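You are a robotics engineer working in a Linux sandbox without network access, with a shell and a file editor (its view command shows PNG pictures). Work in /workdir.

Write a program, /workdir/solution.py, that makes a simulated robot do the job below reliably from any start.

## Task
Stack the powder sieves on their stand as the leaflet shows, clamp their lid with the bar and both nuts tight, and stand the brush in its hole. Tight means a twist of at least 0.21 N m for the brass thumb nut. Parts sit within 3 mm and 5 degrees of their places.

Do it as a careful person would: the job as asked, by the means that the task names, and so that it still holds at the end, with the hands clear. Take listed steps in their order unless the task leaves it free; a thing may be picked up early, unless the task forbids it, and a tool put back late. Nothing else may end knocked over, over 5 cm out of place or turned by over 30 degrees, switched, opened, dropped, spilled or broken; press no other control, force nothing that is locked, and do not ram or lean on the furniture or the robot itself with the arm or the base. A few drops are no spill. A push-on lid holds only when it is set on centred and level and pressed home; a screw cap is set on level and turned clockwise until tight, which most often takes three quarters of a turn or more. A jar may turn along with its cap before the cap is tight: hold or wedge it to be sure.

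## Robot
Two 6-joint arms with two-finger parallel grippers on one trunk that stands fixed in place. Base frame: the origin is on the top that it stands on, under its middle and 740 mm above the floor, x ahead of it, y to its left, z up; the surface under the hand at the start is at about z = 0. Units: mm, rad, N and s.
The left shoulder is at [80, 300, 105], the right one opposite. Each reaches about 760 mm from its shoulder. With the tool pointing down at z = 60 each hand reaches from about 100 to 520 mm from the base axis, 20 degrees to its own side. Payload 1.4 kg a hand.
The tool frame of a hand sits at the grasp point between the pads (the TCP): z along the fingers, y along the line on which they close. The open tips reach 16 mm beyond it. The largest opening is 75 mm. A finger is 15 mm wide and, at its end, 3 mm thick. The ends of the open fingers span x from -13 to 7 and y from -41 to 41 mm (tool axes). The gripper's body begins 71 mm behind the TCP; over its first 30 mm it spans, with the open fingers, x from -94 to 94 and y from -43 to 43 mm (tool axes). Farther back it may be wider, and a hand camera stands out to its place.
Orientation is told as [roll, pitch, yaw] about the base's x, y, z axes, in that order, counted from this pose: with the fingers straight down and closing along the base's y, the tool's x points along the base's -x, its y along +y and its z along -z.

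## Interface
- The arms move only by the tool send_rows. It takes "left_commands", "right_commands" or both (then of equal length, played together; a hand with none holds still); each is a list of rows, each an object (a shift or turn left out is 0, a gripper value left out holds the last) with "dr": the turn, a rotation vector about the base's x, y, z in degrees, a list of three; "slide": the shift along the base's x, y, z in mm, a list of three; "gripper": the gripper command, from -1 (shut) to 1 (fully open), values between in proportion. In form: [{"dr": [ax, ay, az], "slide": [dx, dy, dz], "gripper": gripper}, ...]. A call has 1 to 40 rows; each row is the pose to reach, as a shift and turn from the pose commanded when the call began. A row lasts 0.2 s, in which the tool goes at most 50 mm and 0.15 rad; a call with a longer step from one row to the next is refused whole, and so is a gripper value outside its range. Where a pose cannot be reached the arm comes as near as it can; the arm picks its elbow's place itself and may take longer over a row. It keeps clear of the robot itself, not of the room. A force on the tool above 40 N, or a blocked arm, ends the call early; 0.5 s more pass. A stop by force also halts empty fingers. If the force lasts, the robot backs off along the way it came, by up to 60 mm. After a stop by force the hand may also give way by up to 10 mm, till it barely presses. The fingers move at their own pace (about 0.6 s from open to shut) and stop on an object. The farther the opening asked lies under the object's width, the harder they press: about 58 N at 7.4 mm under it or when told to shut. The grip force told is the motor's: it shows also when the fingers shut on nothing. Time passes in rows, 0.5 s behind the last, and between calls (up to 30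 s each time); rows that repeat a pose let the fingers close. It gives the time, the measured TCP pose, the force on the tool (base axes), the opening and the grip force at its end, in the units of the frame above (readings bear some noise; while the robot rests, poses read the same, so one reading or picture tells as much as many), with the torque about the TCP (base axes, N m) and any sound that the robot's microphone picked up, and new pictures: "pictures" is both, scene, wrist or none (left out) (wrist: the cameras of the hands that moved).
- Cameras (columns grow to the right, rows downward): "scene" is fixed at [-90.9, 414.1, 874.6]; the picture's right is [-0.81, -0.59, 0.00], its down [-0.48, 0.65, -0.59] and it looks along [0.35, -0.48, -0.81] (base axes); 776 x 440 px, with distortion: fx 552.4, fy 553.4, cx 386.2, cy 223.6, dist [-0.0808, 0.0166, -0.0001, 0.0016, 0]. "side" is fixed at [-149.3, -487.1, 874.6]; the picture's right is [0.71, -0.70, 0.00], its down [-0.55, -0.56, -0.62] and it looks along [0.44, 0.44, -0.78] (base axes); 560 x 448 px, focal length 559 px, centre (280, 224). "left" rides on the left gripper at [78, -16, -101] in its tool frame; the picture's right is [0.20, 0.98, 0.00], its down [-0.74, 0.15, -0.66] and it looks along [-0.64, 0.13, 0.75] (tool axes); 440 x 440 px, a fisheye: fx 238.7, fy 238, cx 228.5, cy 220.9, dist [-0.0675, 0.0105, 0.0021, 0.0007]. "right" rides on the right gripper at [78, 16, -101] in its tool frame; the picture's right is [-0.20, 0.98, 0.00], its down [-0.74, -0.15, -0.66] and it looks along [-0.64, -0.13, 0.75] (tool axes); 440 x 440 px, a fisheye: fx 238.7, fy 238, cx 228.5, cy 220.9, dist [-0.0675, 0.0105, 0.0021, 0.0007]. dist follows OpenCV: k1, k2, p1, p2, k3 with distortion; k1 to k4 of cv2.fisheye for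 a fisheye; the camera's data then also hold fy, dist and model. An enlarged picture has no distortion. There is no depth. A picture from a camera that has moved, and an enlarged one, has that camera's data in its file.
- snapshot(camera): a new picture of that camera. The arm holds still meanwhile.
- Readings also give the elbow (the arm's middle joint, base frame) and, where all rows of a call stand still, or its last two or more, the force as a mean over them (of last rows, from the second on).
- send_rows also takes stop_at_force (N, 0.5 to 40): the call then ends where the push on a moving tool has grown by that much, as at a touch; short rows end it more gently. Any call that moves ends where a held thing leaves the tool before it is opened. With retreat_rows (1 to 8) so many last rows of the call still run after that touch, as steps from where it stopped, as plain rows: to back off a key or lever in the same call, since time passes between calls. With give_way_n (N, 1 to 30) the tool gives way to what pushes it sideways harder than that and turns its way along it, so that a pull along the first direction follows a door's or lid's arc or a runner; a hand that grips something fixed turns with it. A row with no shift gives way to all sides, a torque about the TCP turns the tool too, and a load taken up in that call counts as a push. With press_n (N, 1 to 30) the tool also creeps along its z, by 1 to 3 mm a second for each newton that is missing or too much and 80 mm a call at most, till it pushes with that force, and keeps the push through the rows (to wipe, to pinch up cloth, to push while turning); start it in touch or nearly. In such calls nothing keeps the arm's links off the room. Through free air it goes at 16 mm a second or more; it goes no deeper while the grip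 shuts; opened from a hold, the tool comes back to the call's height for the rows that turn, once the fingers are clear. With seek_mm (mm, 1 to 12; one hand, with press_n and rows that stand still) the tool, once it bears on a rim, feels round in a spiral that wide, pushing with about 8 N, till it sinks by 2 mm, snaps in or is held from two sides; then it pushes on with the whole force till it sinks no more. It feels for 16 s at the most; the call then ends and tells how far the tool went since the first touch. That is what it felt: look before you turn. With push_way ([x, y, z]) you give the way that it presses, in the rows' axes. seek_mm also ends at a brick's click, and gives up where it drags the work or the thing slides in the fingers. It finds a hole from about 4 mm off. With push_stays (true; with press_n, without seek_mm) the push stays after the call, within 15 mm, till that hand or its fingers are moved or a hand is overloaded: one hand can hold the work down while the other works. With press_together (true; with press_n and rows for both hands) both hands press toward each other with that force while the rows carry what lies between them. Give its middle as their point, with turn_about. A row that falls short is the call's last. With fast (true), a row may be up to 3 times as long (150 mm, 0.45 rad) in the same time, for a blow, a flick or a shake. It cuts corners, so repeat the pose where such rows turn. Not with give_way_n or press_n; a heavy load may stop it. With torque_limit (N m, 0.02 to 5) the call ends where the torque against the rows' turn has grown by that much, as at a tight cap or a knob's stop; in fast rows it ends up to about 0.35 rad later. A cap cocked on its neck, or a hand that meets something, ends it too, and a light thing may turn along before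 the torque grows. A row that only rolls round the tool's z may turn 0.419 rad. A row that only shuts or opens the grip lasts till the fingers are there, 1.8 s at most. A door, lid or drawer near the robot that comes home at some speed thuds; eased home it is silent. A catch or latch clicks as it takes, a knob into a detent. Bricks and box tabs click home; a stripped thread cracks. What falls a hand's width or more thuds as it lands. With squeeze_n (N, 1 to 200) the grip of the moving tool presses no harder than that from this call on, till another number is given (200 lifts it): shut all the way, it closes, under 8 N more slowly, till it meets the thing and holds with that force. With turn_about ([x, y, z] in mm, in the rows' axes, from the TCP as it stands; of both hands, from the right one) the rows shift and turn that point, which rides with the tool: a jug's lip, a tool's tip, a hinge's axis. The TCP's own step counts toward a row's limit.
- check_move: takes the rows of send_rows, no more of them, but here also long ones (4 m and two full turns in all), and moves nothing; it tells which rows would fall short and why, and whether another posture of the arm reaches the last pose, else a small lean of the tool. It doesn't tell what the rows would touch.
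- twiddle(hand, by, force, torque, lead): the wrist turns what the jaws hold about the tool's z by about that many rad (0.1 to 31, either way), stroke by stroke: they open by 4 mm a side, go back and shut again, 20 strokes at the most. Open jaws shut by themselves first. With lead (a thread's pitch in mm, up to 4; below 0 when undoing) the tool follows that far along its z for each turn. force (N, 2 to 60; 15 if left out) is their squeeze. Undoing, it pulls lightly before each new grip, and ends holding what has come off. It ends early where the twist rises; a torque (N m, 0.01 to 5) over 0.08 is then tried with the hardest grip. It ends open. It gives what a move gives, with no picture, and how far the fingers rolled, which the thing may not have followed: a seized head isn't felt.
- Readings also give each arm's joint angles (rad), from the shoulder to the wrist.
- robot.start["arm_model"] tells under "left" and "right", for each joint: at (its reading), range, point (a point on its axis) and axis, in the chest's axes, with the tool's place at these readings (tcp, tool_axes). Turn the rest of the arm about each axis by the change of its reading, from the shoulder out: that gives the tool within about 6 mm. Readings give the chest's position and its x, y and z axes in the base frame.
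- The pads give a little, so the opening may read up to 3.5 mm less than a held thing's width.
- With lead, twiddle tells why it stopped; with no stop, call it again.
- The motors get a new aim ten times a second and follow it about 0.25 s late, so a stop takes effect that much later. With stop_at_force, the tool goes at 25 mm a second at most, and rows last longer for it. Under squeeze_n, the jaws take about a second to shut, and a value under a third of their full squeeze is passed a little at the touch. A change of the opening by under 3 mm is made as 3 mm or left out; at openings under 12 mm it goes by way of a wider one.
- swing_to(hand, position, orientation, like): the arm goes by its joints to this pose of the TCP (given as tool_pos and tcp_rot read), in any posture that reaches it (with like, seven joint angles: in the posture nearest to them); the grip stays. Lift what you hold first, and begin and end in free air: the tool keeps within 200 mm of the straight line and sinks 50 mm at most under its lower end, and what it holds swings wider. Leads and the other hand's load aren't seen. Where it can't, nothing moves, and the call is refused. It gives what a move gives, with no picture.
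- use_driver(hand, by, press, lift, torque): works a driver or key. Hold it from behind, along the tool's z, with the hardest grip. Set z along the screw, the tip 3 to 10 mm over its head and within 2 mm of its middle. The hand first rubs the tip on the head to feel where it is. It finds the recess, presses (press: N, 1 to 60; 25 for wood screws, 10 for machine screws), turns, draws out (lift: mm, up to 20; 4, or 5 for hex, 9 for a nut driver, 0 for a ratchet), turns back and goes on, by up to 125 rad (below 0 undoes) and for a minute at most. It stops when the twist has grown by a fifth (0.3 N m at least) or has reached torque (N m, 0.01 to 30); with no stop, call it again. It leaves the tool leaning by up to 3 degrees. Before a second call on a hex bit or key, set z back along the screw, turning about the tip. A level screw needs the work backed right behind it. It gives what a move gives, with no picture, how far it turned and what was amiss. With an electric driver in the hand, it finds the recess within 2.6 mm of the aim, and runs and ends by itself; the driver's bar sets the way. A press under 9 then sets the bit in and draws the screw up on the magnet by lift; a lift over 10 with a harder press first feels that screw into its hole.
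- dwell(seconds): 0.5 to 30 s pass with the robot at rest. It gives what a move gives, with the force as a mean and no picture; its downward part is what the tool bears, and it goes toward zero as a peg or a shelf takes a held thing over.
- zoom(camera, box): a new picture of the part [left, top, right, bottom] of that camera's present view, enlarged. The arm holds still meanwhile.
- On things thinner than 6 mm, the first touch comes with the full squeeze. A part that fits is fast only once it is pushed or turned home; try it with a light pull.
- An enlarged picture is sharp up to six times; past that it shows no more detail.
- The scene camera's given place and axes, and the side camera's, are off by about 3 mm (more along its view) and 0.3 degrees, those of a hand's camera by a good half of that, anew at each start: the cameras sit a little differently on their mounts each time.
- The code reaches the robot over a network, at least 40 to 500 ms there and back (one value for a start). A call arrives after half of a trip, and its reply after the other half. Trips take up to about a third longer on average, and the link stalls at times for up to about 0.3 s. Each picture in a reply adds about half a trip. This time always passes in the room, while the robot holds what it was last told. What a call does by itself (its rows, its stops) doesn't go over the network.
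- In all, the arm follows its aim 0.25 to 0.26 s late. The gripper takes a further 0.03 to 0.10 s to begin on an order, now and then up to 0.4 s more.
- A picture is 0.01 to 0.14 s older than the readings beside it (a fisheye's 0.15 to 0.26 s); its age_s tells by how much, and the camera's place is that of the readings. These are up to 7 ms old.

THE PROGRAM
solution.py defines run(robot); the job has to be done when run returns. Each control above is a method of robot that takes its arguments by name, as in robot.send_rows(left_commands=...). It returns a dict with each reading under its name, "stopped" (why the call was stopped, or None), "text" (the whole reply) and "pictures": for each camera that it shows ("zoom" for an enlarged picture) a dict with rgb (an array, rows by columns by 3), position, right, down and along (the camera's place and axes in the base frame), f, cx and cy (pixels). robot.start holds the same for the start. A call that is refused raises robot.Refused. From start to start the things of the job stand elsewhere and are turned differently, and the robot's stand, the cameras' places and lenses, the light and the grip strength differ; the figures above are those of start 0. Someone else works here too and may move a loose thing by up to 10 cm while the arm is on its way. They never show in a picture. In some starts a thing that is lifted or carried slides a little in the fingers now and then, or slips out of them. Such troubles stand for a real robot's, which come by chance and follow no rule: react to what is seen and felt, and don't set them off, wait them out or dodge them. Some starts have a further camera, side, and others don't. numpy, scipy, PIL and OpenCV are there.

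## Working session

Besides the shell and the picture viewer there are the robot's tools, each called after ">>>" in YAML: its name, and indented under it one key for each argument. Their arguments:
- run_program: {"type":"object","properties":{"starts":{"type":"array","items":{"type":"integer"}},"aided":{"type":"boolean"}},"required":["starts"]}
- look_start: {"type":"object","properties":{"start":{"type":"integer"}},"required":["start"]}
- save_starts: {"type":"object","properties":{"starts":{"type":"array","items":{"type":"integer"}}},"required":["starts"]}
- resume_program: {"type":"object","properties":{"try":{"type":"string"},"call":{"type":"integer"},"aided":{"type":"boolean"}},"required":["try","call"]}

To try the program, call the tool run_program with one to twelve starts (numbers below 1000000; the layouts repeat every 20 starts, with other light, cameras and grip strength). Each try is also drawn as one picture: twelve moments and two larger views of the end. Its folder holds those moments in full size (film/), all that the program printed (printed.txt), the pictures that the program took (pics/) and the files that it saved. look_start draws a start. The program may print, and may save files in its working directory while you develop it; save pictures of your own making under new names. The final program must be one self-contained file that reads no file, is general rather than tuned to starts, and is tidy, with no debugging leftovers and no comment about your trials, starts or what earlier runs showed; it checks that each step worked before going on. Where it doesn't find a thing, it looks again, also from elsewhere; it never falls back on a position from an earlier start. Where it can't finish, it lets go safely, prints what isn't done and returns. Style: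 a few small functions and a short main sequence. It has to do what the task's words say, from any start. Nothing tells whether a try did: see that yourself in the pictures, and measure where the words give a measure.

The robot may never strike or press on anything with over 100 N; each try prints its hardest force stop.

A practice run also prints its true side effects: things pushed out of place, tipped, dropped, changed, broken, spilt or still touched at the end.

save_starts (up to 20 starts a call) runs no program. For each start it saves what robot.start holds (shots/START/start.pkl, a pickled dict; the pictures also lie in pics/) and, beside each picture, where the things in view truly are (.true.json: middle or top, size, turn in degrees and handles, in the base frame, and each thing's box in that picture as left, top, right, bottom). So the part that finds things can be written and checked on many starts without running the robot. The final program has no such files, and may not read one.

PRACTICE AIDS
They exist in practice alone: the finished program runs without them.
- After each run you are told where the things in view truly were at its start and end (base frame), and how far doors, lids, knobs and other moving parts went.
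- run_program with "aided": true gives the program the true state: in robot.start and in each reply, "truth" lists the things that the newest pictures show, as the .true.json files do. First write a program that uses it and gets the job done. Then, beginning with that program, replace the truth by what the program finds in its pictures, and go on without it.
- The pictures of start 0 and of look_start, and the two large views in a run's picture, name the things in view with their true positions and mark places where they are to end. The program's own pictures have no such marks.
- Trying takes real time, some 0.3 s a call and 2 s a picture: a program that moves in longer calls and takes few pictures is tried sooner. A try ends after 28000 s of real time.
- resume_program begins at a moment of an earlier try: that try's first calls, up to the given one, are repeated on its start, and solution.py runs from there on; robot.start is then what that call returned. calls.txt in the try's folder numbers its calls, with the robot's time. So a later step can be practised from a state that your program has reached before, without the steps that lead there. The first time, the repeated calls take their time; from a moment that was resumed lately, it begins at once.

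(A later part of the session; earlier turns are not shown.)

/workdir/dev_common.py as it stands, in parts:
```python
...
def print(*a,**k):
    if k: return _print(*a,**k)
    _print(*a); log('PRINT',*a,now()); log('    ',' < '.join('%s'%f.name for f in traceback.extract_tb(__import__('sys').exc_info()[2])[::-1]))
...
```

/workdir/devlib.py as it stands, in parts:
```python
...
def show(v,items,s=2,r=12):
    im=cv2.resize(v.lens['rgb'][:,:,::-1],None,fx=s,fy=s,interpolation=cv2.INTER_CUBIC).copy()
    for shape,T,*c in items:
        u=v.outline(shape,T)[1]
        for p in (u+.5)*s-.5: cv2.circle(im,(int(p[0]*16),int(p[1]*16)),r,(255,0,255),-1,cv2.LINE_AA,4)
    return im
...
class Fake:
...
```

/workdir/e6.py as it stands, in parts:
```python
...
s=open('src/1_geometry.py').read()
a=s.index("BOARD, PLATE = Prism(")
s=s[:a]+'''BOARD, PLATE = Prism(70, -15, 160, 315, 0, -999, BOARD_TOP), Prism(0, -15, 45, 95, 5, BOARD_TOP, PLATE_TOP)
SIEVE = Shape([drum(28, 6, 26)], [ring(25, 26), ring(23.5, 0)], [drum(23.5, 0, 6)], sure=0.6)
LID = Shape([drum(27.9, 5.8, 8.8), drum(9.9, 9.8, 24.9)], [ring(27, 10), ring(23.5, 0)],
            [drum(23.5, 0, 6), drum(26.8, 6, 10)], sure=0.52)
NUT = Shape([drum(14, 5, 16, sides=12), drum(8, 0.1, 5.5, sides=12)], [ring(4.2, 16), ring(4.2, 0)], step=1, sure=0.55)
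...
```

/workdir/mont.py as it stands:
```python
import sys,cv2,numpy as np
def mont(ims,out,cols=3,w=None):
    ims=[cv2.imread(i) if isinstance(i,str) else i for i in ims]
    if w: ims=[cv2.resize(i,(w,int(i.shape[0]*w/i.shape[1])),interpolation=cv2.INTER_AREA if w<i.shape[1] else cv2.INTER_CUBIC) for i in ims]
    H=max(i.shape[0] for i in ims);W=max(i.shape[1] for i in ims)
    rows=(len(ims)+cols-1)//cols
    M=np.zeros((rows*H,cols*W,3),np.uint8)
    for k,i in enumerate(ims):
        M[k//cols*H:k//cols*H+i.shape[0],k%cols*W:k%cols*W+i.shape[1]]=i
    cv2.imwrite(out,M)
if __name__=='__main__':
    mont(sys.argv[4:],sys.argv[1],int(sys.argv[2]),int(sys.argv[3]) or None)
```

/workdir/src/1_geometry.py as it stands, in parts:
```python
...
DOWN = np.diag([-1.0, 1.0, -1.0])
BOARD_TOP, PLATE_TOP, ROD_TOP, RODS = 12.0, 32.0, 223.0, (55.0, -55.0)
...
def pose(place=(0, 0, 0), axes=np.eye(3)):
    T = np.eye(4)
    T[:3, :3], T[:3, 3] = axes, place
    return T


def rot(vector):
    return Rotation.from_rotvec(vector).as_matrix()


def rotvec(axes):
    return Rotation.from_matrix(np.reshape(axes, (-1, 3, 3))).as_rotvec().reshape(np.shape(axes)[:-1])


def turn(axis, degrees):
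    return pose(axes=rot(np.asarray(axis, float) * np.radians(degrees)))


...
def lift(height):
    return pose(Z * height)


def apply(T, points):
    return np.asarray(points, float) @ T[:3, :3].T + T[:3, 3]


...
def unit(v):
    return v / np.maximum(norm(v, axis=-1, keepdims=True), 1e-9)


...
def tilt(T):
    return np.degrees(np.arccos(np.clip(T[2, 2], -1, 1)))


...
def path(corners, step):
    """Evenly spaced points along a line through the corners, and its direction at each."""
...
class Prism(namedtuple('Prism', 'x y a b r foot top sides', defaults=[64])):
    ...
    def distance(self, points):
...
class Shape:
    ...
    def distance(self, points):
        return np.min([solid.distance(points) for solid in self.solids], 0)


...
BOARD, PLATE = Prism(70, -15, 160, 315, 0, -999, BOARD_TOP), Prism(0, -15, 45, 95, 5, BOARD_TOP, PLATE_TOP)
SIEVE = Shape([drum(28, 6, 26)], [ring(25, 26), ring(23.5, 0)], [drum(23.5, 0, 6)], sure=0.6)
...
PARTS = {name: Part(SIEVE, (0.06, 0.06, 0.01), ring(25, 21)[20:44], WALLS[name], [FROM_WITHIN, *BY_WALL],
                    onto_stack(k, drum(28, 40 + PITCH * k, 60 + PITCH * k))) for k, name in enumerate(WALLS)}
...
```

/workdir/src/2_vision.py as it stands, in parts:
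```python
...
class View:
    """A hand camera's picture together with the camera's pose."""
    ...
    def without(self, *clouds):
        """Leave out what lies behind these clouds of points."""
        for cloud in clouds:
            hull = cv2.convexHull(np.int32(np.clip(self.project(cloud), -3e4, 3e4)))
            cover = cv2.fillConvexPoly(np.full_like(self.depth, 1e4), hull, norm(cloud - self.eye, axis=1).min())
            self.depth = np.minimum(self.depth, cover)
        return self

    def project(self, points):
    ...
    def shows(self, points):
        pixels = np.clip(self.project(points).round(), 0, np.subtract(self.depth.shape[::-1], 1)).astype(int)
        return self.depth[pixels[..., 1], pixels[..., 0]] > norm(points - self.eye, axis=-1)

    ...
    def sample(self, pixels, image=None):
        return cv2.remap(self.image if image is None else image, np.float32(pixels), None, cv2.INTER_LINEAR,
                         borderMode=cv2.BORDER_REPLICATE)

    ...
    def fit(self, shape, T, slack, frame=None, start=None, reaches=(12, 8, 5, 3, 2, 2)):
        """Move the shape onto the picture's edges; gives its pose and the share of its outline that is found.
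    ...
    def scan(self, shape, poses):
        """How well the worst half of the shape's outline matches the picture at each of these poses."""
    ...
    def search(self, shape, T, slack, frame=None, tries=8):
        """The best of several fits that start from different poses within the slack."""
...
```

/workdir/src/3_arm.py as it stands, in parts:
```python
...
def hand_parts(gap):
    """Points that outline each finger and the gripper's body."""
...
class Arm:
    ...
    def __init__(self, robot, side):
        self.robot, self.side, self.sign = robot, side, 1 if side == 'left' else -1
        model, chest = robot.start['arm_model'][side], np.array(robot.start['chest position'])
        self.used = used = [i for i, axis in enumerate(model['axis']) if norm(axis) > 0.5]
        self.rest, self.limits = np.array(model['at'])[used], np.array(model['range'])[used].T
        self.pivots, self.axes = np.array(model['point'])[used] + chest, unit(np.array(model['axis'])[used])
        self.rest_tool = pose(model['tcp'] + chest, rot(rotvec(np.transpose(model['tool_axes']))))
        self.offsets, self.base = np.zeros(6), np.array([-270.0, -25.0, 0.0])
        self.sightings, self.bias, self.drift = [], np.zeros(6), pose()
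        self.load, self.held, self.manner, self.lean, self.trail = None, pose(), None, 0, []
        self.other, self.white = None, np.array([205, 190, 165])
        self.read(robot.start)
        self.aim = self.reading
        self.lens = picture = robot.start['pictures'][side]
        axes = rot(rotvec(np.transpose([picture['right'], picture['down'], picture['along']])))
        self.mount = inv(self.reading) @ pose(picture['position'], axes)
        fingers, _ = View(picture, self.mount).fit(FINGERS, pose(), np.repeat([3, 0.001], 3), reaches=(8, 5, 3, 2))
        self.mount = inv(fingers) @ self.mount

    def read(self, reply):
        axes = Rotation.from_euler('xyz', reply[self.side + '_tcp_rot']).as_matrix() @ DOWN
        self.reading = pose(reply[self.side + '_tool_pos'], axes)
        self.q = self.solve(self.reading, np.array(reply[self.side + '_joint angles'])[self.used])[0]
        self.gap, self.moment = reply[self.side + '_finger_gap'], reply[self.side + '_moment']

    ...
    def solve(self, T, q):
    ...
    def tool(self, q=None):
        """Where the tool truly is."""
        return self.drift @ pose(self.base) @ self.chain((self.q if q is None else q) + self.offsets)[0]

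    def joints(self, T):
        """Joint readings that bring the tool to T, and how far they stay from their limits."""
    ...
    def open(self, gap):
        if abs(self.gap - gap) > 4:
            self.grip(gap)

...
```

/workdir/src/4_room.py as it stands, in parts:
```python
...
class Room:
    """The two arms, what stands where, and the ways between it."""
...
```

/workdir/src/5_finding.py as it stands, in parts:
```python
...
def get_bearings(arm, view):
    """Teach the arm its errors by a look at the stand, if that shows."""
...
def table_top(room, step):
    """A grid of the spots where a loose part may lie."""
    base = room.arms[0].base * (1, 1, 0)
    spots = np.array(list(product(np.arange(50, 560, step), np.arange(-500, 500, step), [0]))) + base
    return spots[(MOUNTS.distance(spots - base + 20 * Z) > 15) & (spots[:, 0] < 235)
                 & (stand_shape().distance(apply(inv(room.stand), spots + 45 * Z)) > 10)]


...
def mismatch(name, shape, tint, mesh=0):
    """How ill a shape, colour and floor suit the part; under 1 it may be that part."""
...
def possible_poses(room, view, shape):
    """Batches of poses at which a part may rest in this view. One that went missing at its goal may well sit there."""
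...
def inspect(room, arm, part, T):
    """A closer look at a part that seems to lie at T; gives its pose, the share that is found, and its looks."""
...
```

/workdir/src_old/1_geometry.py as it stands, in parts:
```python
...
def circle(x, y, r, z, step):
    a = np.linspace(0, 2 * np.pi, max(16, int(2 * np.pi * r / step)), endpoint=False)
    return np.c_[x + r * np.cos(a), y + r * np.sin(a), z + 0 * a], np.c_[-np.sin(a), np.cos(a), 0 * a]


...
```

```bash
cd /workdir; for s in 100 101 102 103 110; do echo $s; cat runs/038_start$s/printed.txt; echo; tail -1 runs/038_start$s/calls.txt; done; ls runs/038_start103/pics/*_{left,right}.png | wc -l; python3 mont.py v/m103.png 8 230 $(ls runs/038_start103/pics/*_{left,right}.png | awk -F/ '{print $NF}' | sort -n | head -48 | sed "s#^#runs/038_start103/pics/#")
```

```text
100
black: it does not go home
brush: the arm fell short
brush: the arm fell short

1420 2013.2 s send_rows
101
black: a part is not where it was expected

1295 1703.0 s send_rows
102
tightening the nuts: the arm fell short

1321 1802.4 s send_rows
103
pan: not found: yellow
lid: a part is not where it was expected
lid: stopped in row 7 (left hand): the held thing left the tool; the commanded pose is now the measured one
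lid: the arm fell short
lid: the arm fell short

1583 2199.1 s send_rows
110
pan: a part is not where it was expected

1378 2033.1 s send_rows
69
```

View /workdir/v/m103.png

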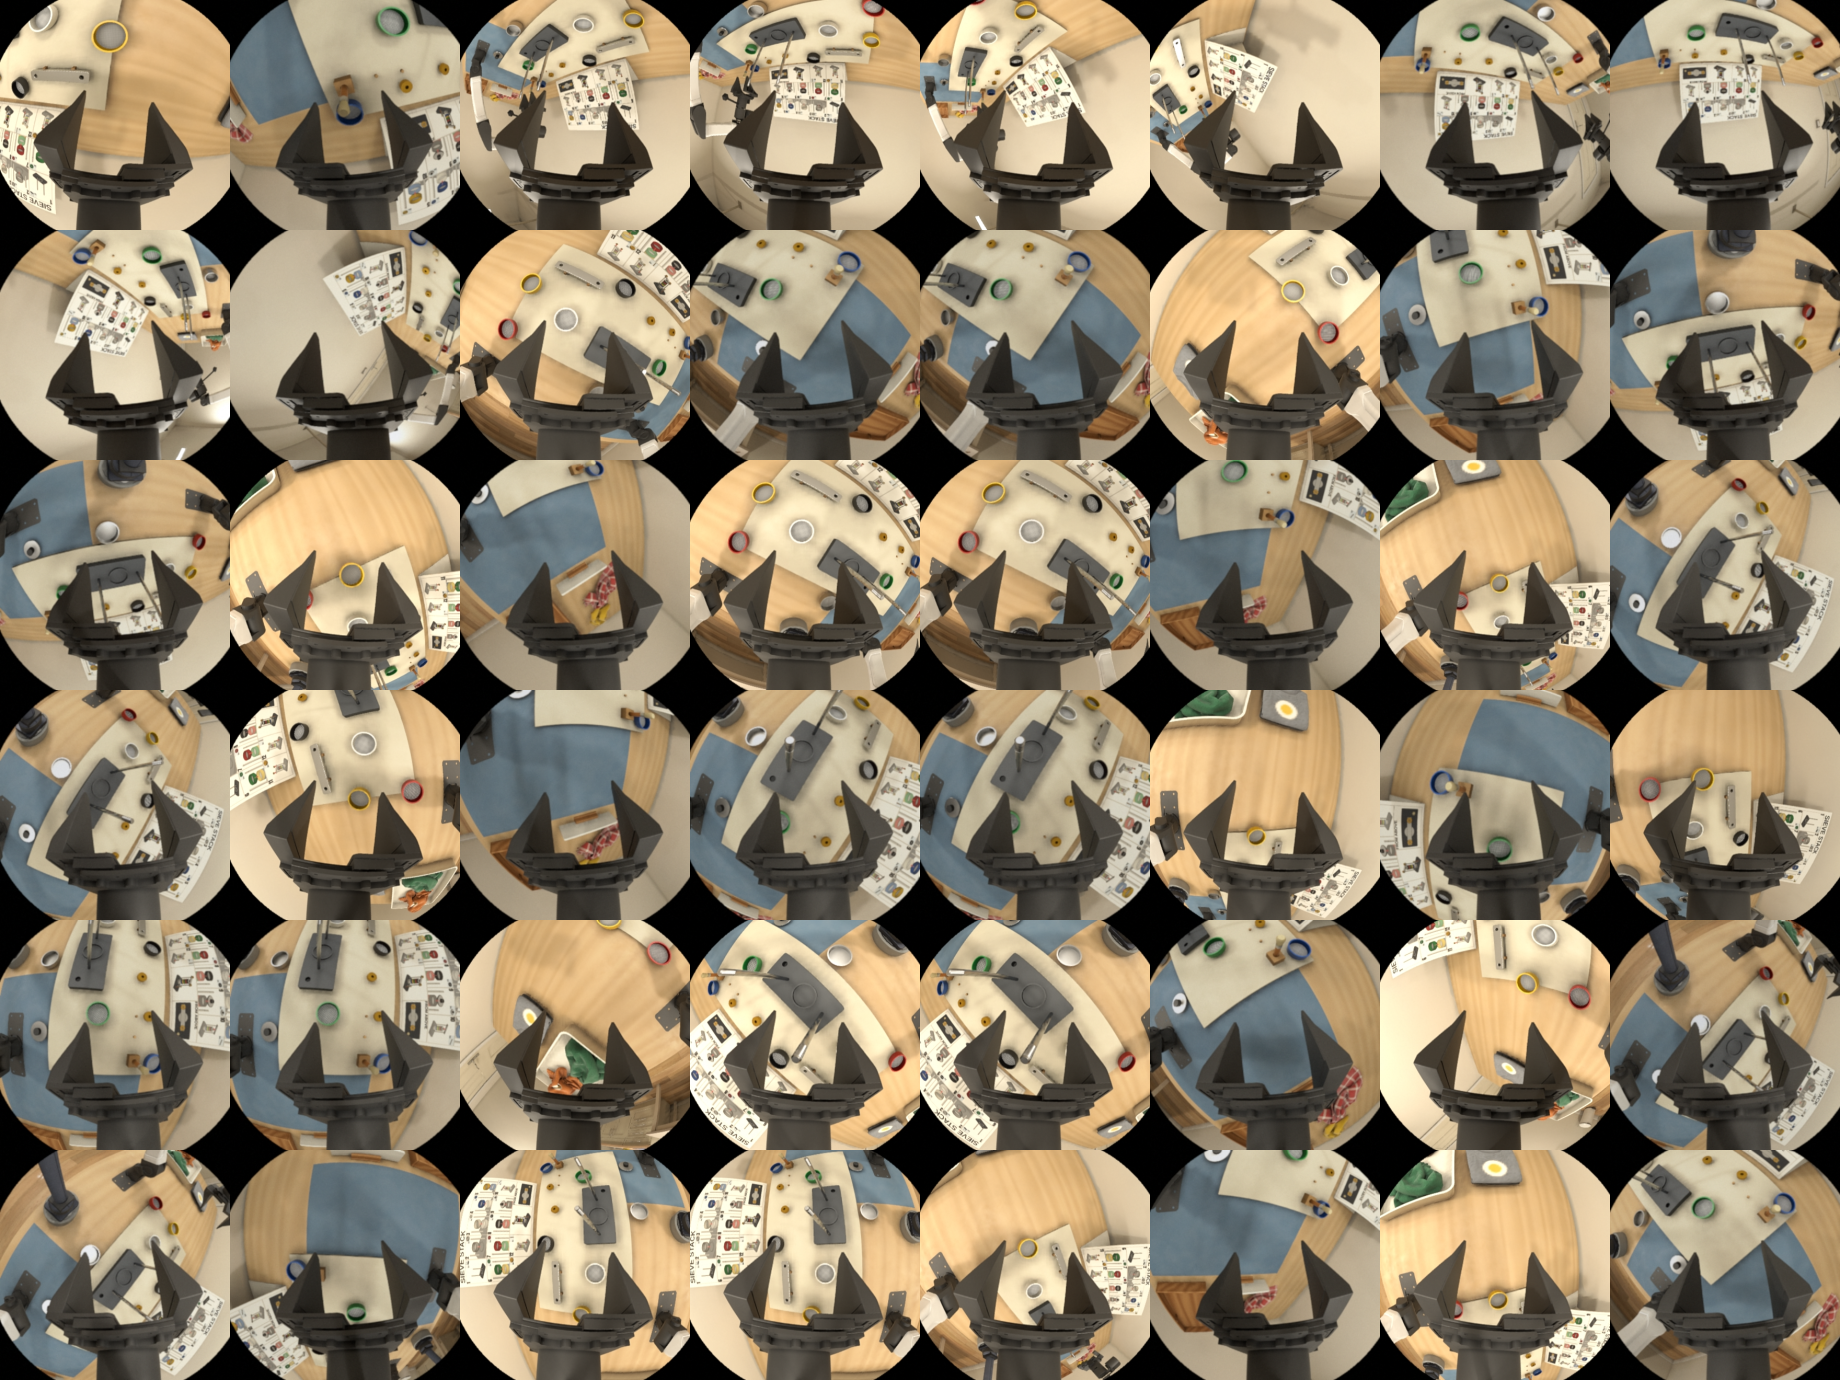

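```bash
cd /workdir; cat devlib.py | head -50; P=runs/038_start103/pics; ls $P/*.png | awk -F/ '{print $NF}' | sort -n | head -150 | tr '\n' ' ' | sed 's/.png//g; s/_zoom/z/g; s/_left/L/g; s/_right/R/g'; cat $P/$(ls $P | sort -n | grep left.json | sed -n 6p)
```

```text
import pickle,sys,glob,json
exec(''.join(open(f).read() for f in sorted(glob.glob('/workdir/src/*.py'))))
from mont import mont; SIEVES=tuple(pan for pan in ("pan","white","blue","yellow","green","red","black"))
np.set_printoptions(precision=2,suppress=True,linewidth=170)
def show(v,items,s=2,r=12):
    im=cv2.resize(v.lens['rgb'][:,:,::-1],None,fx=s,fy=s,interpolation=cv2.INTER_CUBIC).copy()
    for shape,T,*c in items:
        u=v.outline(shape,T)[1]
        for p in (u+.5)*s-.5: cv2.circle(im,(int(p[0]*16),int(p[1]*16)),r,(255,0,255),-1,cv2.LINE_AA,4)
    return im
def loadv(f):
    tag,lens,png,cam,Ts,dep,stack=pickle.load(open(f,'rb')); v=View(dict(lens,rgb=cv2.imdecode(png,1)),cam); v.depth=cv2.imdecode(dep,-1).astype(np.float32); v.Ts=Ts; v.stack=[Prism(*p) for p in stack]; return v
def start_truth(run):
    l=open(run+'/log.txt').readline(); S=np.array(l[3:l.index(']')].split(),float); return S,eval(l[l.index(']')+1:])
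class Fake:
    def __init__(s,i): s.start=pickle.load(open(f'shots/{i%20}/start.pkl','rb'))
    def check_move(s,**k): return {'text':''}
def restore(path,i=0):
    S,ds,rd=pickle.load(open('/workdir/runs/'+path,'rb')); room=Room.__new__(Room); room.arms=[]; room.robot=robot=Fake(i)
    for d in ds:
        a=Arm.__new__(Arm); a.__dict__.update(d); a.robot=robot; a.manner=a.manner and Grip(*a.manner); room.arms.append(a)
    room.arms[0].other,room.arms[1].other=room.arms[1],room.arms[0]
    room.__dict__.update(rd); room.stack=[Prism(*p) for p in room.stack]; room.looks={n:(PARTS[n].shape,*l) for n,l in room.looks.items()}
    return room,S
000L 000R 000_scene 000_side 004L 005z 007L 008z 011L 012z 014L 015z 021R 022z 024R 025z 028R 029z 032R 033z 041L 042z 043z 044z 045z 046z 047z 049z 050z 055R 056z 057R 058z 059z 066L 067z 072R 073z 074z 079R 080z 081R 082z 088L 093R 098L 099z 100L 101z 105R 110L 114R 115z 116R 117z 118z 125L 126z 130R 135R 136z 137R 138z 139z 145L 151R 155L 161R 162z 163R 164z 170L 174L 175z 176L 181R 182z 186L 187z 192R 193z 194R 200R 204L 205z 206L 207z 213L 214z 219R 224L 228R 229z 230R 231z 237L 238z 239L 250R 251z 255R 256z 258z 262R 263z 265z 270L 276L 277z 292z 294z 299z 307z 308z 309z 316z 317z 318z 319z 325z 326z 327z 328z 335z 336z 337z 338z 341z 354z 358z 364z 372z 373z 374z 384z 385z 386z 387z 395z 396z 397z 398z 401z 402z 403z 404z 407z 422z 427z 429z {"position": [280.8, 131.8, 334.8], "right": [0.5168, -0.8475, 0.121], "down": [-0.8548, -0.5031, 0.1273], "along": [-0.047, -0.1693, -0.9845], "f": 238.7, "cx": 228.5, "cy": 220.9, "fy": 238.0, "dist": [-0.0675, 0.0105, 0.0021, 0.0007], "model": "fisheye", "age_s": 0.223}
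```

```bash
cd /workdir; cat > t50.py <<'E'
from devlib import *
P='runs/038_start103/pics/'
st=[t for t in json.load(open(glob.glob('shots/3/pics/000_scene.true.json')[0]))['things']]
S=np.array([t['centre'] for t in st if t['name']=='sieve stand'][0])*[1,1,0]+[0,15,0]
print([ (t['centre']-S,t['tilt']) for t in st if 'yellow' in t['name']])
Yc=[t['centre']-S for t in st if 'yellow' in t['name']][0]
room=Room(Fake(3)); ims=[]
def load(n):
    c=json.load(open(P+n+'.json')); c['rgb']=cv2.imread(P+n+'.png')[:,:,::-1].copy()
    return c,pose(np.array(c['position'])-S,rot(rotvec(np.transpose([c['right'],c['down'],c['along']]))))
for n in ['041_left','066_left','088_left','100_left','110_left','125_left','145_left','155_left','213_left','224_left','270_left','276_left']:
    c,cam=load(n); v=View(c,cam)
    best=max((v.search(SIEVE,pose(Yc)@turn(X,t)@lift(-13),(20,20,20,.15,.15,.01)) for t in (0,-15,-28)),key=lambda f:f[1]); T=best[0]
    board=table_top(room,15)+BOARD_TOP*Z; board=board[(BOARD.distance(board-99*Z)<-15)&v.shows(board)]
    white=np.percentile(v.sample(v.project(board)[None])[0],60,axis=0)
    tint=v.tint(PARTS['yellow'],T,white)
    print(n,T[:3,3],'t%.0f %.2f'%(tilt(T),best[1]),white,tint,{k:round(mismatch(k,SIEVE,tint),2) for k in ('yellow','white','pan')})
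    p=v.project(T[:3,3]).astype(int); im=show(v,[(SIEVE,T)],4,10); im=np.pad(im,((200,200),(200,200),(0,0)))[p[1]*4+40:p[1]*4+360,p[0]*4+40:p[0]*4+360]; ims.append(im)
cv2.imwrite('v/y.png',np.vstack([np.hstack(ims[i:i+6]) for i in (0,6)]))
E
python3 t50.py
```

```text
[(array([ 58., 293.,  25.]), 0)]
041_left [ 62.15 299.02  11.42] t3 0.68 [223.21 204.77 167.67] [0.57 0.44 0.02] {'yellow': np.float64(0.19), 'white': np.float64(3.08), 'pan': np.float64(2.98)}
066_left [ 64.06 289.55 -10.28] t18 0.73 [248.15 228.7  187.54] [0.89 0.89 0.71] {'yellow': np.float64(2.99), 'white': np.float64(0.48), 'pan': np.float64(1.14)}
088_left [ 65.66 299.95  15.44] t3 0.75 [180.08 163.95 133.33] [0.85 0.7  0.18] {'yellow': np.float64(1.33), 'white': np.float64(2.02), 'pan': np.float64(2.13)}
100_left [ 56.22 303.63  13.44] t1 0.75 [221.99 204.48 167.58] [0.63 0.5  0.06] {'yellow': np.float64(0.58), 'white': np.float64(2.69), 'pan': np.float64(2.63)}
110_left [ 69.82 296.06  -6.14] t8 0.66 [81.32 75.43 65.84] [1.36 1.05 0.28] {'yellow': np.float64(1.71), 'white': np.float64(2.09), 'pan': np.float64(2.4)}
125_left [ 52.84 299.48   8.  ] t1 0.67 [232.36 213.51 174.75] [0.4  0.3  0.02] {'yellow': np.float64(0.57), 'white': np.float64(3.1), 'pan': np.float64(2.88)}
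145_left [ 71.95 300.01   2.81] t2 0.70 [80.28 74.6  65.77] [1.21 0.91 0.05] {'yellow': np.float64(0.95), 'white': np.float64(3.09), 'pan': np.float64(3.23)}
155_left [ 72.8  298.66  -3.27] t5 0.56 [75.4  69.92 58.53] [1.4  1.11 0.12] {'yellow': np.float64(1.29), 'white': np.float64(2.79), 'pan': np.float64(3.02)}
213_left [ 72.01 290.52 -11.56] t16 0.67 [94.67 89.   79.16] [1.43 1.12 0.2 ] {'yellow': np.float64(1.5), 'white': np.float64(2.47), 'pan': np.float64(2.74)}
224_left [ 71.19 297.56   1.46] t1 0.67 [87.47 81.67 71.93] [1.14 0.85 0.07] {'yellow': np.float64(0.93), 'white': np.float64(2.9), 'pan': np.float64(3.04)}
270_left [ 58. 293.  12.] t0 0.00 [220.87 203.12 167.12] [0. 0. 0.] {'yellow': np.float64(4.43), 'white': np.float64(4.33), 'pan': np.float64(3.56)}
276_left [ 53.09 301.16   6.51] t3 0.69 [234.88 215.73 176.69] [0.44 0.33 0.  ] {'yellow': np.float64(0.39), 'white': np.float64(3.36), 'pan': np.float64(3.17)}
```

View /workdir/v/y.png

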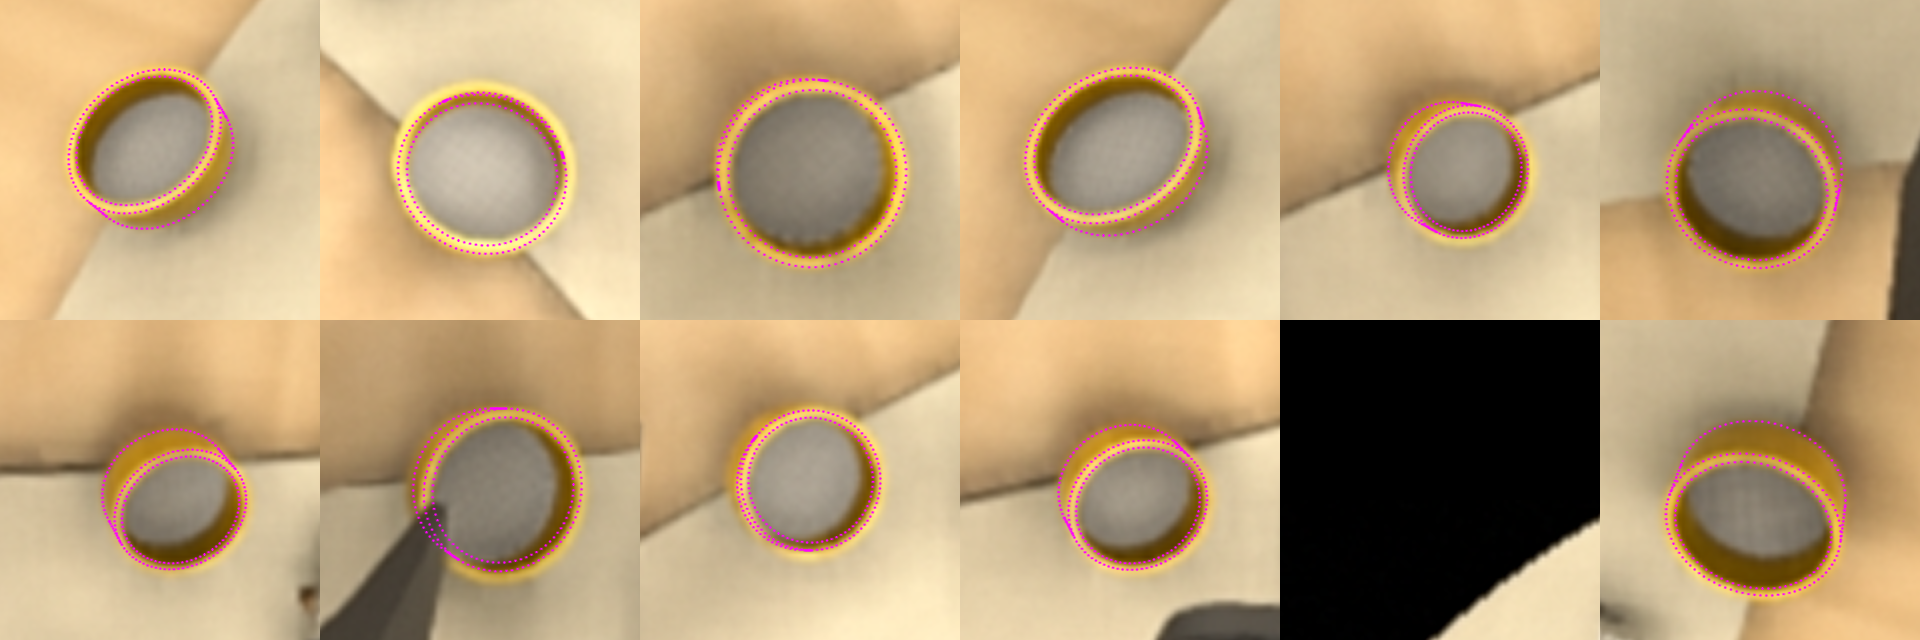

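```bash
cd /workdir; cat > replay.py <<'E'
from devlib import *
import os
class Rec:
    """recorded pictures of a clean run"""
    def __init__(s,run,layout):
        s.P=run+'/pics/'; s.names=sorted((os.path.basename(f)[:-4] for f in glob.glob(s.P+'*.png')),key=lambda n:int(n.split('_')[0]))
        f=Fake(layout); f.start['pictures']={k:s.load('000_'+k) for k in('left','right')}
        s.nominal={}
        for side in('left','right'):
            o=Fake(layout).start; p=o['pictures'][side]
            R=pose(o[side+'_tool_pos'],Rotation.from_euler('xyz',o[side+'_tcp_rot']).as_matrix()@DOWN)
            s.nominal[side]=inv(R)@s.cam(p)
            T=s.cam(f.start['pictures'][side])@inv(s.nominal[side])
            f.start[side+'_tool_pos']=T[:3,3]; f.start[side+'_tcp_rot']=Rotation.from_matrix(T[:3,:3]@DOWN).as_euler('xyz')
        s.room=Room(f)
        th=json.load(open(f'shots/{layout}/pics/000_scene.true.json'))['things']
        s.S=np.array([t['centre'] for t in th if t['name']=='sieve stand'][0])*[1,1,0]+[0,15,0]; s.true={t['name']:t['centre']-s.S for t in th}
    def load(s,n):
        c=json.load(open(s.P+n+'.json')); c['rgb']=cv2.imread(s.P+n+'.png')[:,:,::-1].copy(); return c
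    def cam(s,c): return pose(c['position'],rot(rotvec(np.transpose([c['right'],c['down'],c['along']]))))
    def goto(s,n):
        side=n.split('_')[1]; arm=s.room.arms[side=='right']; c=s.load(n)
        T=s.cam(c)@inv(s.nominal[side]); arm.drift=pose(); arm.reading=T
        arm.q=arm.joints(pose(arm.base)@T)[0]; arm.q=arm.solve(T,arm.q+arm.offsets)[0]; arm.gap=75
        s.cur=c; return arm
    def view(s,arm,c):
        camera=arm.tool()@arm.mount
        hands=[apply(arm.tool(),part) for part in hand_parts(75)]
        return View(c,camera).without(*(part for part in hands if apply(inv(camera),part)[:,2].max()>50))
    def calibrate(s,names):
        for n in names:
            arm=s.goto(n); z=s.names[s.names.index(n)+1]
            if 'zoom' not in z: continue
            arm.look=lambda *a:s.view(arm,s.load(z))
            get_bearings(arm,s.view(arm,s.cur))
E
cat > t51.py <<'E'
from replay import *
r=Rec('runs/038_start103',3); room=r.room
wide=[n for n in r.names[4:] if 'zoom' not in n]
r.calibrate(wide[:8]); print([(len(a.sightings),np.degrees(a.offsets),a.base+r.S) for a in room.arms])
Yc=r.true['yellow powder sieve']; part=PARTS['yellow']
for n in ['041_left','066_left','088_left','100_left','110_left','125_left','145_left','155_left','174_left','213_left','224_left','237_left','270_left','276_left']:
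    arm=r.goto(n); v=r.view(arm,r.cur)
    board=table_top(room,15)+BOARD_TOP*Z; board=board[(BOARD.distance(board-99*Z)<-15)&v.shows(board)]
    if len(board)>40: arm.white=np.percentile(v.sample(v.project(board)[None])[0],60,axis=0)
    B=possible_poses(room,v,SIEVE); poses=np.vstack(B); sc=np.concatenate([v.scan(SIEVE,b) for b in B])
    near=norm(poses[:,:2,3]-Yc[:2],axis=1)<22
    if not near.any(): print(n,'not in sight',unit(v.eye-Yc)[2],norm(v.eye-Yc)); continue
    i=np.where(near,sc,-9).argmax(); T=poses[i]; t0=v.tint(part,T,arm.white)
    T2,sh=v.fit(SIEVE,T,(5,5,5,.06,.06,.02),reaches=(4,3,2,2)); t1=v.tint(part,T2,arm.white)
    print(n,'steep %.2f'%unit(v.eye-Yc)[2],T[:3,3],'t%.0f sc %.2f rank %d'%(tilt(T),sc[i],(sc>sc[i]).sum()),t0,'%.2f'%mismatch('yellow',SIEVE,t0),'| fit %.2f'%sh,t1,'%.2f'%mismatch('yellow',SIEVE,t1))
E
python3 t51.py; python3 mont.py v/z.png 6 300 $(for n in 042 043 044 045 046 047 049 050 067 101 126 277; do echo runs/038_start103/pics/${n}_zoom.png; done)
```

```text
[(4, array([-0.82, -0.12,  0.43, -0.71, -1.3 , -4.26]), array([-7.16, -5.14,  1.53])), (4, array([-0.68, -0.38,  1.99,  1.47, -1.06,  3.6 ]), array([ 6.5 , -4.73,  3.14]))]
041_left steep 0.89 [ 58.84 291.86  12.  ] t0 sc 0.83 rank 2 [0.62 0.5  0.06] 0.55 | fit 0.67 [0.58 0.44 0.03] 0.26
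066_left steep 0.98 [ 54.84 283.86   8.  ] t14 sc 0.89 rank 0 [0.83 0.83 0.52] 2.56 | fit 0.66 [0.84 0.76 0.47] 2.44
088_left steep 0.98 [ 54.84 287.86   8.  ] t14 sc 0.90 rank 0 [0.8  0.71 0.47] 2.49 | fit 0.74 [0.8  0.72 0.47] 2.48
100_left steep 0.93 [ 54.84 291.86  12.  ] t0 sc 0.83 rank 0 [0.62 0.49 0.09] 0.81 | fit 0.74 [0.65 0.52 0.08] 0.70
110_left steep 0.93 [ 54.84 295.86  12.  ] t0 sc 0.81 rank 0 [0.64 0.53 0.14] 1.23 | fit 0.62 [0.59 0.49 0.11] 1.02
125_left steep 0.91 [ 50.84 291.86  12.  ] t0 sc 0.84 rank 0 [0.39 0.3  0.02] 0.62 | fit 0.66 [0.41 0.31 0.02] 0.57
145_left steep 0.85 [ 54.84 287.86   8.  ] t14 sc 0.80 rank 0 [2.26 1.91 0.7 ] 2.64 | fit 0.59 [1.43 1.11 0.13] 1.32
155_left steep 0.94 [ 58.84 295.86  12.  ] t0 sc 0.57 rank 27 [0.82 0.72 0.26] 1.70 | fit 0.63 [0.62 0.49 0.05] 0.51
174_left not in sight 0.7012429841013786 391.4565023804414
213_left steep 0.95 [ 54.84 291.86   8.  ] t14 sc 0.86 rank 0 [0.52 0.41 0.13] 1.35 | fit 0.60 [0.74 0.63 0.23] 1.62
224_left steep 0.90 [ 54.84 287.86   8.  ] t14 sc 0.87 rank 0 [1.19 1.13 0.58] 2.49 | fit 0.59 [0.78 0.67 0.11] 0.92
237_left steep 0.92 [ 54.84 283.86   8.  ] t14 sc 0.81 rank 1 [0.42 0.36 0.18] 1.90 | fit 0.61 [0.38 0.3  0.05] 0.91
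270_left not in sight 0.7320704616647296 320.06707996362854
276_left steep 0.81 [ 50.84 291.86  12.  ] t0 sc 0.82 rank 1 [0.42 0.32 0.  ] 0.44 | fit 0.69 [0.44 0.34 0.  ] 0.38
```

View /workdir/v/z.png

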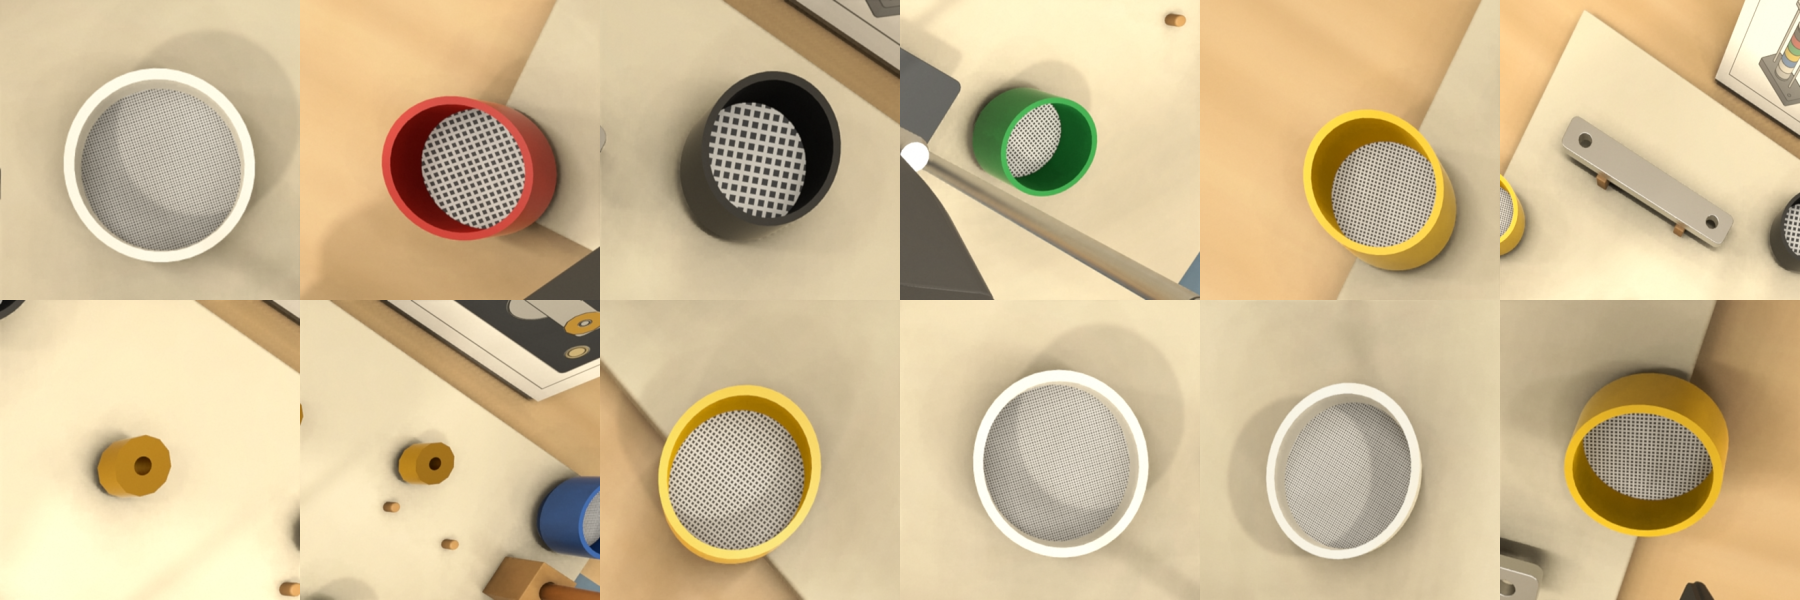

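```bash
cd /workdir; cat > t52.py <<'E'
from replay import *
r=Rec('runs/038_start103',3); room=r.room
wide=[n for n in r.names[4:] if 'zoom' not in n]
r.calibrate(wide[:8]); ims=[]
for n,z,nm in [('041_left','042','white'),('041_left','046','yellow'),('066_left','067','yellow'),('100_left','101','white'),('125_left','126','white'),('276_left','277','yellow')]:
    Yc=r.true[nm+' powder sieve']; part=PARTS[nm]
    arm=r.goto(n); v=r.view(arm,r.cur)
    board=table_top(room,15)+BOARD_TOP*Z; board=board[(BOARD.distance(board-99*Z)<-15)&v.shows(board)]
    if len(board)>40: arm.white=np.percentile(v.sample(v.project(board)[None])[0],60,axis=0)
    B=possible_poses(room,v,SIEVE); poses=np.vstack(B); sc=np.concatenate([v.scan(SIEVE,b) for b in B])
    near=norm(poses[:,:2,3]-Yc[:2],axis=1)<22
    T=poses[np.where(near,sc,-9).argmax()]; T,sh=v.fit(SIEVE,T,(5,5,5,.06,.06,.02),reaches=(4,3,2,2))
    zv=r.view(arm,r.load(z+'_zoom')); arm.look=lambda *a:zv
    for k in range(2):
        T2,sh,look=inspect(room,arm,part,T)
        print(z,nm,Yc,T2[:3,3],'t%.0f %.2f'%(tilt(T2),sh),arm.white,look[1],'mesh %.2f'%look[2],{k:round(float(mismatch(k,*look)),2) for k in('pan','white','yellow')})
    im=show(zv,[(SIEVE,T2)],1,10)
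    x,y,zz=apply(inv(T2),zv.eye)
    for p in zv.project(apply(T2@turn(Z,np.degrees(np.arctan2(y,x))+180*(zz<60)),part.patch)): cv2.circle(im,(int(p[0]),int(p[1])),2,(255,0,0),-1)
    ims.append(cv2.resize(im,(420,420)))
cv2.imwrite('v/z.png',np.vstack([np.hstack(ims[:3]),np.hstack(ims[3:])]))
E
python3 t52.py
```

```text
042 white [ 15. 162.  25.] [ 12.9  159.46  13.75] t2 0.84 [226.95 208.39 170.28] [0.77 0.78 0.81] mesh 1.34 {'pan': 1.95, 'white': -0.13, 'yellow': 3.34}
042 white [ 15. 162.  25.] [ 12.9  159.46  13.75] t2 0.84 [226.95 208.39 170.28] [0.77 0.78 0.81] mesh 1.34 {'pan': 1.95, 'white': -0.13, 'yellow': 3.34}
046 yellow [ 58. 293.  25.] [ 57.02 290.6   12.81] t0 0.83 [226.95 208.39 170.28] [0.61 0.46 0.  ] mesh 2.09 {'pan': 4.25, 'white': 3.04, 'yellow': 0.09}
046 yellow [ 58. 293.  25.] [ 57.02 290.6   12.81] t0 0.83 [226.95 208.39 170.28] [0.61 0.46 0.  ] mesh 2.09 {'pan': 4.25, 'white': 3.04, 'yellow': 0.09}
067 yellow [ 58. 293.  25.] [ 55.41 285.85  16.16] t15 0.70 [246.1  226.82 185.58] [0.65 0.64 0.61] mesh 2.12 {'pan': 1.69, 'white': -0.11, 'yellow': 3.08}
067 yellow [ 58. 293.  25.] [ 55.53 285.92  16.26] t15 0.70 [246.1  226.82 185.58] [0.62 0.62 0.61] mesh 2.12 {'pan': 1.64, 'white': -0.11, 'yellow': 3.12}
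101 white [ 15. 162.  25.] [ 13.42 160.22  13.4 ] t1 0.81 [222.36 204.9  167.78] [0.85 0.85 0.89] mesh 1.41 {'pan': 2.08, 'white': -0.0, 'yellow': 3.38}
101 white [ 15. 162.  25.] [ 13.42 160.22  13.4 ] t1 0.81 [222.36 204.9  167.78] [0.85 0.85 0.89] mesh 1.41 {'pan': 2.08, 'white': -0.0, 'yellow': 3.38}
126 white [ 15. 162.  25.] [  9.26 160.73  12.16] t0 0.83 [231.95 214.51 174.65] [0.83 0.84 0.88] mesh 1.47 {'pan': 2.06, 'white': -0.01, 'yellow': 3.39}
126 white [ 15. 162.  25.] [  9.26 160.73  12.16] t0 0.83 [231.95 214.51 174.65] [0.83 0.84 0.88] mesh 1.47 {'pan': 2.06, 'white': -0.01, 'yellow': 3.39}
277 yellow [ 58. 293.  25.] [ 53.35 293.5   12.15] t0 0.85 [236.17 216.67 176.54] [0.46 0.36 0.01] mesh 2.16 {'pan': 4.08, 'white': 2.95, 'yellow': 0.32}
277 yellow [ 58. 293.  25.] [ 53.35 293.5   12.15] t0 0.85 [236.17 216.67 176.54] [0.46 0.36 0.01] mesh 2.16 {'pan': 4.08, 'white': 2.95, 'yellow': 0.32}
```

View /workdir/v/z.png

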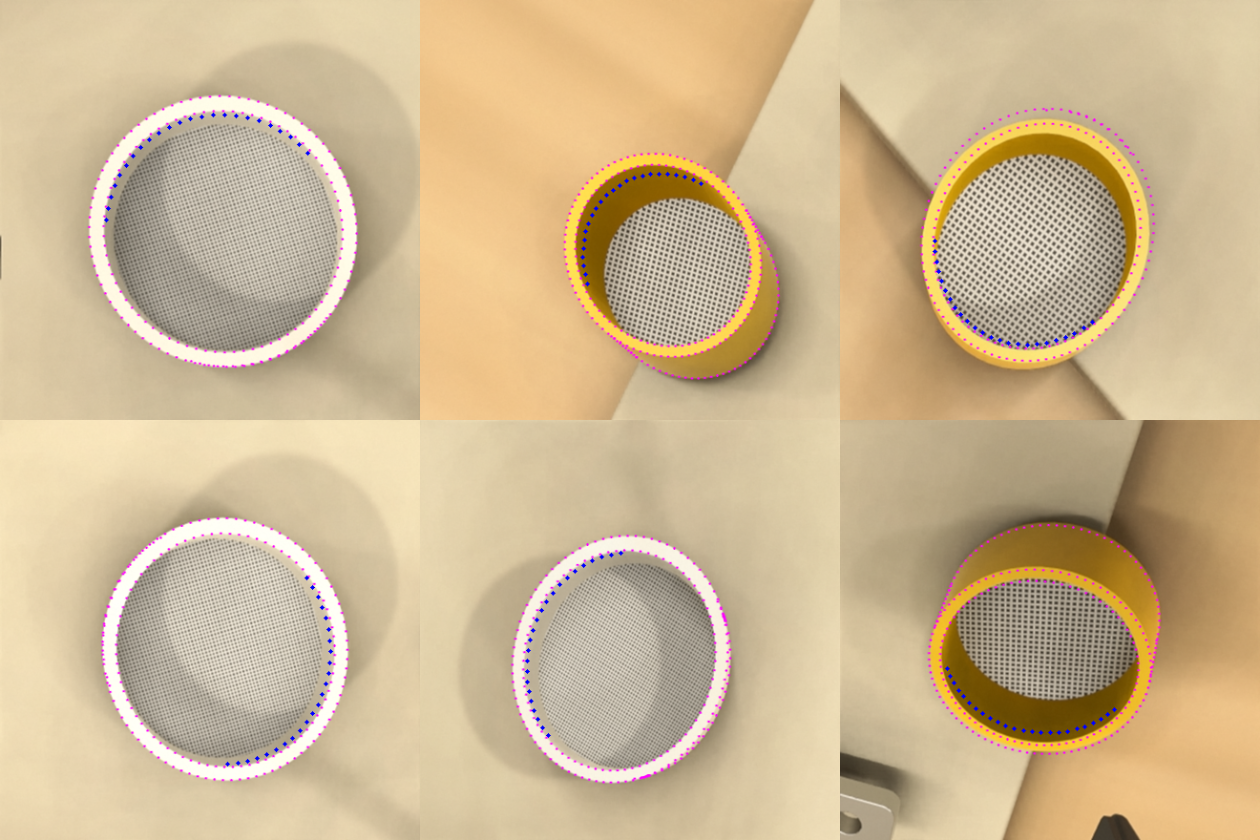

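```bash
cd /workdir; grep -h "PRINT" runs/03[457]_*/log.txt | sed 's/\[t.*//' | sed 's/^PRINT [a-z ]*: //' | cut -c1-70 | sort | uniq -c | sort -rn; grep -B3 -A1 -H "PRINT.*fell short" runs/03[457]_*/log.txt | cut -c6-420 | head -40
```

```text
     24 injected drop 
     15 a part is not where it was expected 
      8 not found: left nut 
      7 not found: right nut 
      6 the grip missed 
      5 not found: bar 
      3 there is no place to lay it down 
      3 it cannot be taken where it lies 
      2 stopped in row 7 (right hand): the held thing left the tool; the comma
      2 stopped in row 6 (right hand): the held thing left the tool; the comma
      1 there is no room for the hand 
      1 the arm fell short 
      1 stopped in row 9 (right hand): the held thing left the tool; the comma
      1 stopped in row 8 (right hand): the held thing left the tool; the comma
      1 stopped in row 8 (left hand): the held thing left the tool; the comman
      1 stopped in row 6 (left hand): the held thing left the tool; the comman
      1 it does not line up 
      1 it does not go home 
037_start43/log.txt- plan lid [-121.5 -224.2    0.3] t0 route ('left', (0, 0, 21), 30, -59, 2, 17, (-14, 2, 15)) [t866 c669 cpu164 07:02]
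037_start43/log.txt-   see 207 l lid d [ 2.1 -2.7  5.8 -0.4 -0.7 -0. ] 0.78 at [-122.9 -227.4    6.1] t1 TRUE lid [-122. -225.    0.] t0 y-100
037_start43/log.txt-   see 208 l lid d [-0.7 -1.5  0.1 -0.1  0.2 -0. ] 0.74 at [-124.5 -227.6    6.2] t1 TRUE lid [-122. -225.    0.] t0 y-100
037_start43/log.txt:PRINT lid: the arm fell short [t896 c689 cpu165 07:02]
037_start43/log.txt-     command < command < command < follow < settle < close_in < take < install < persist
```

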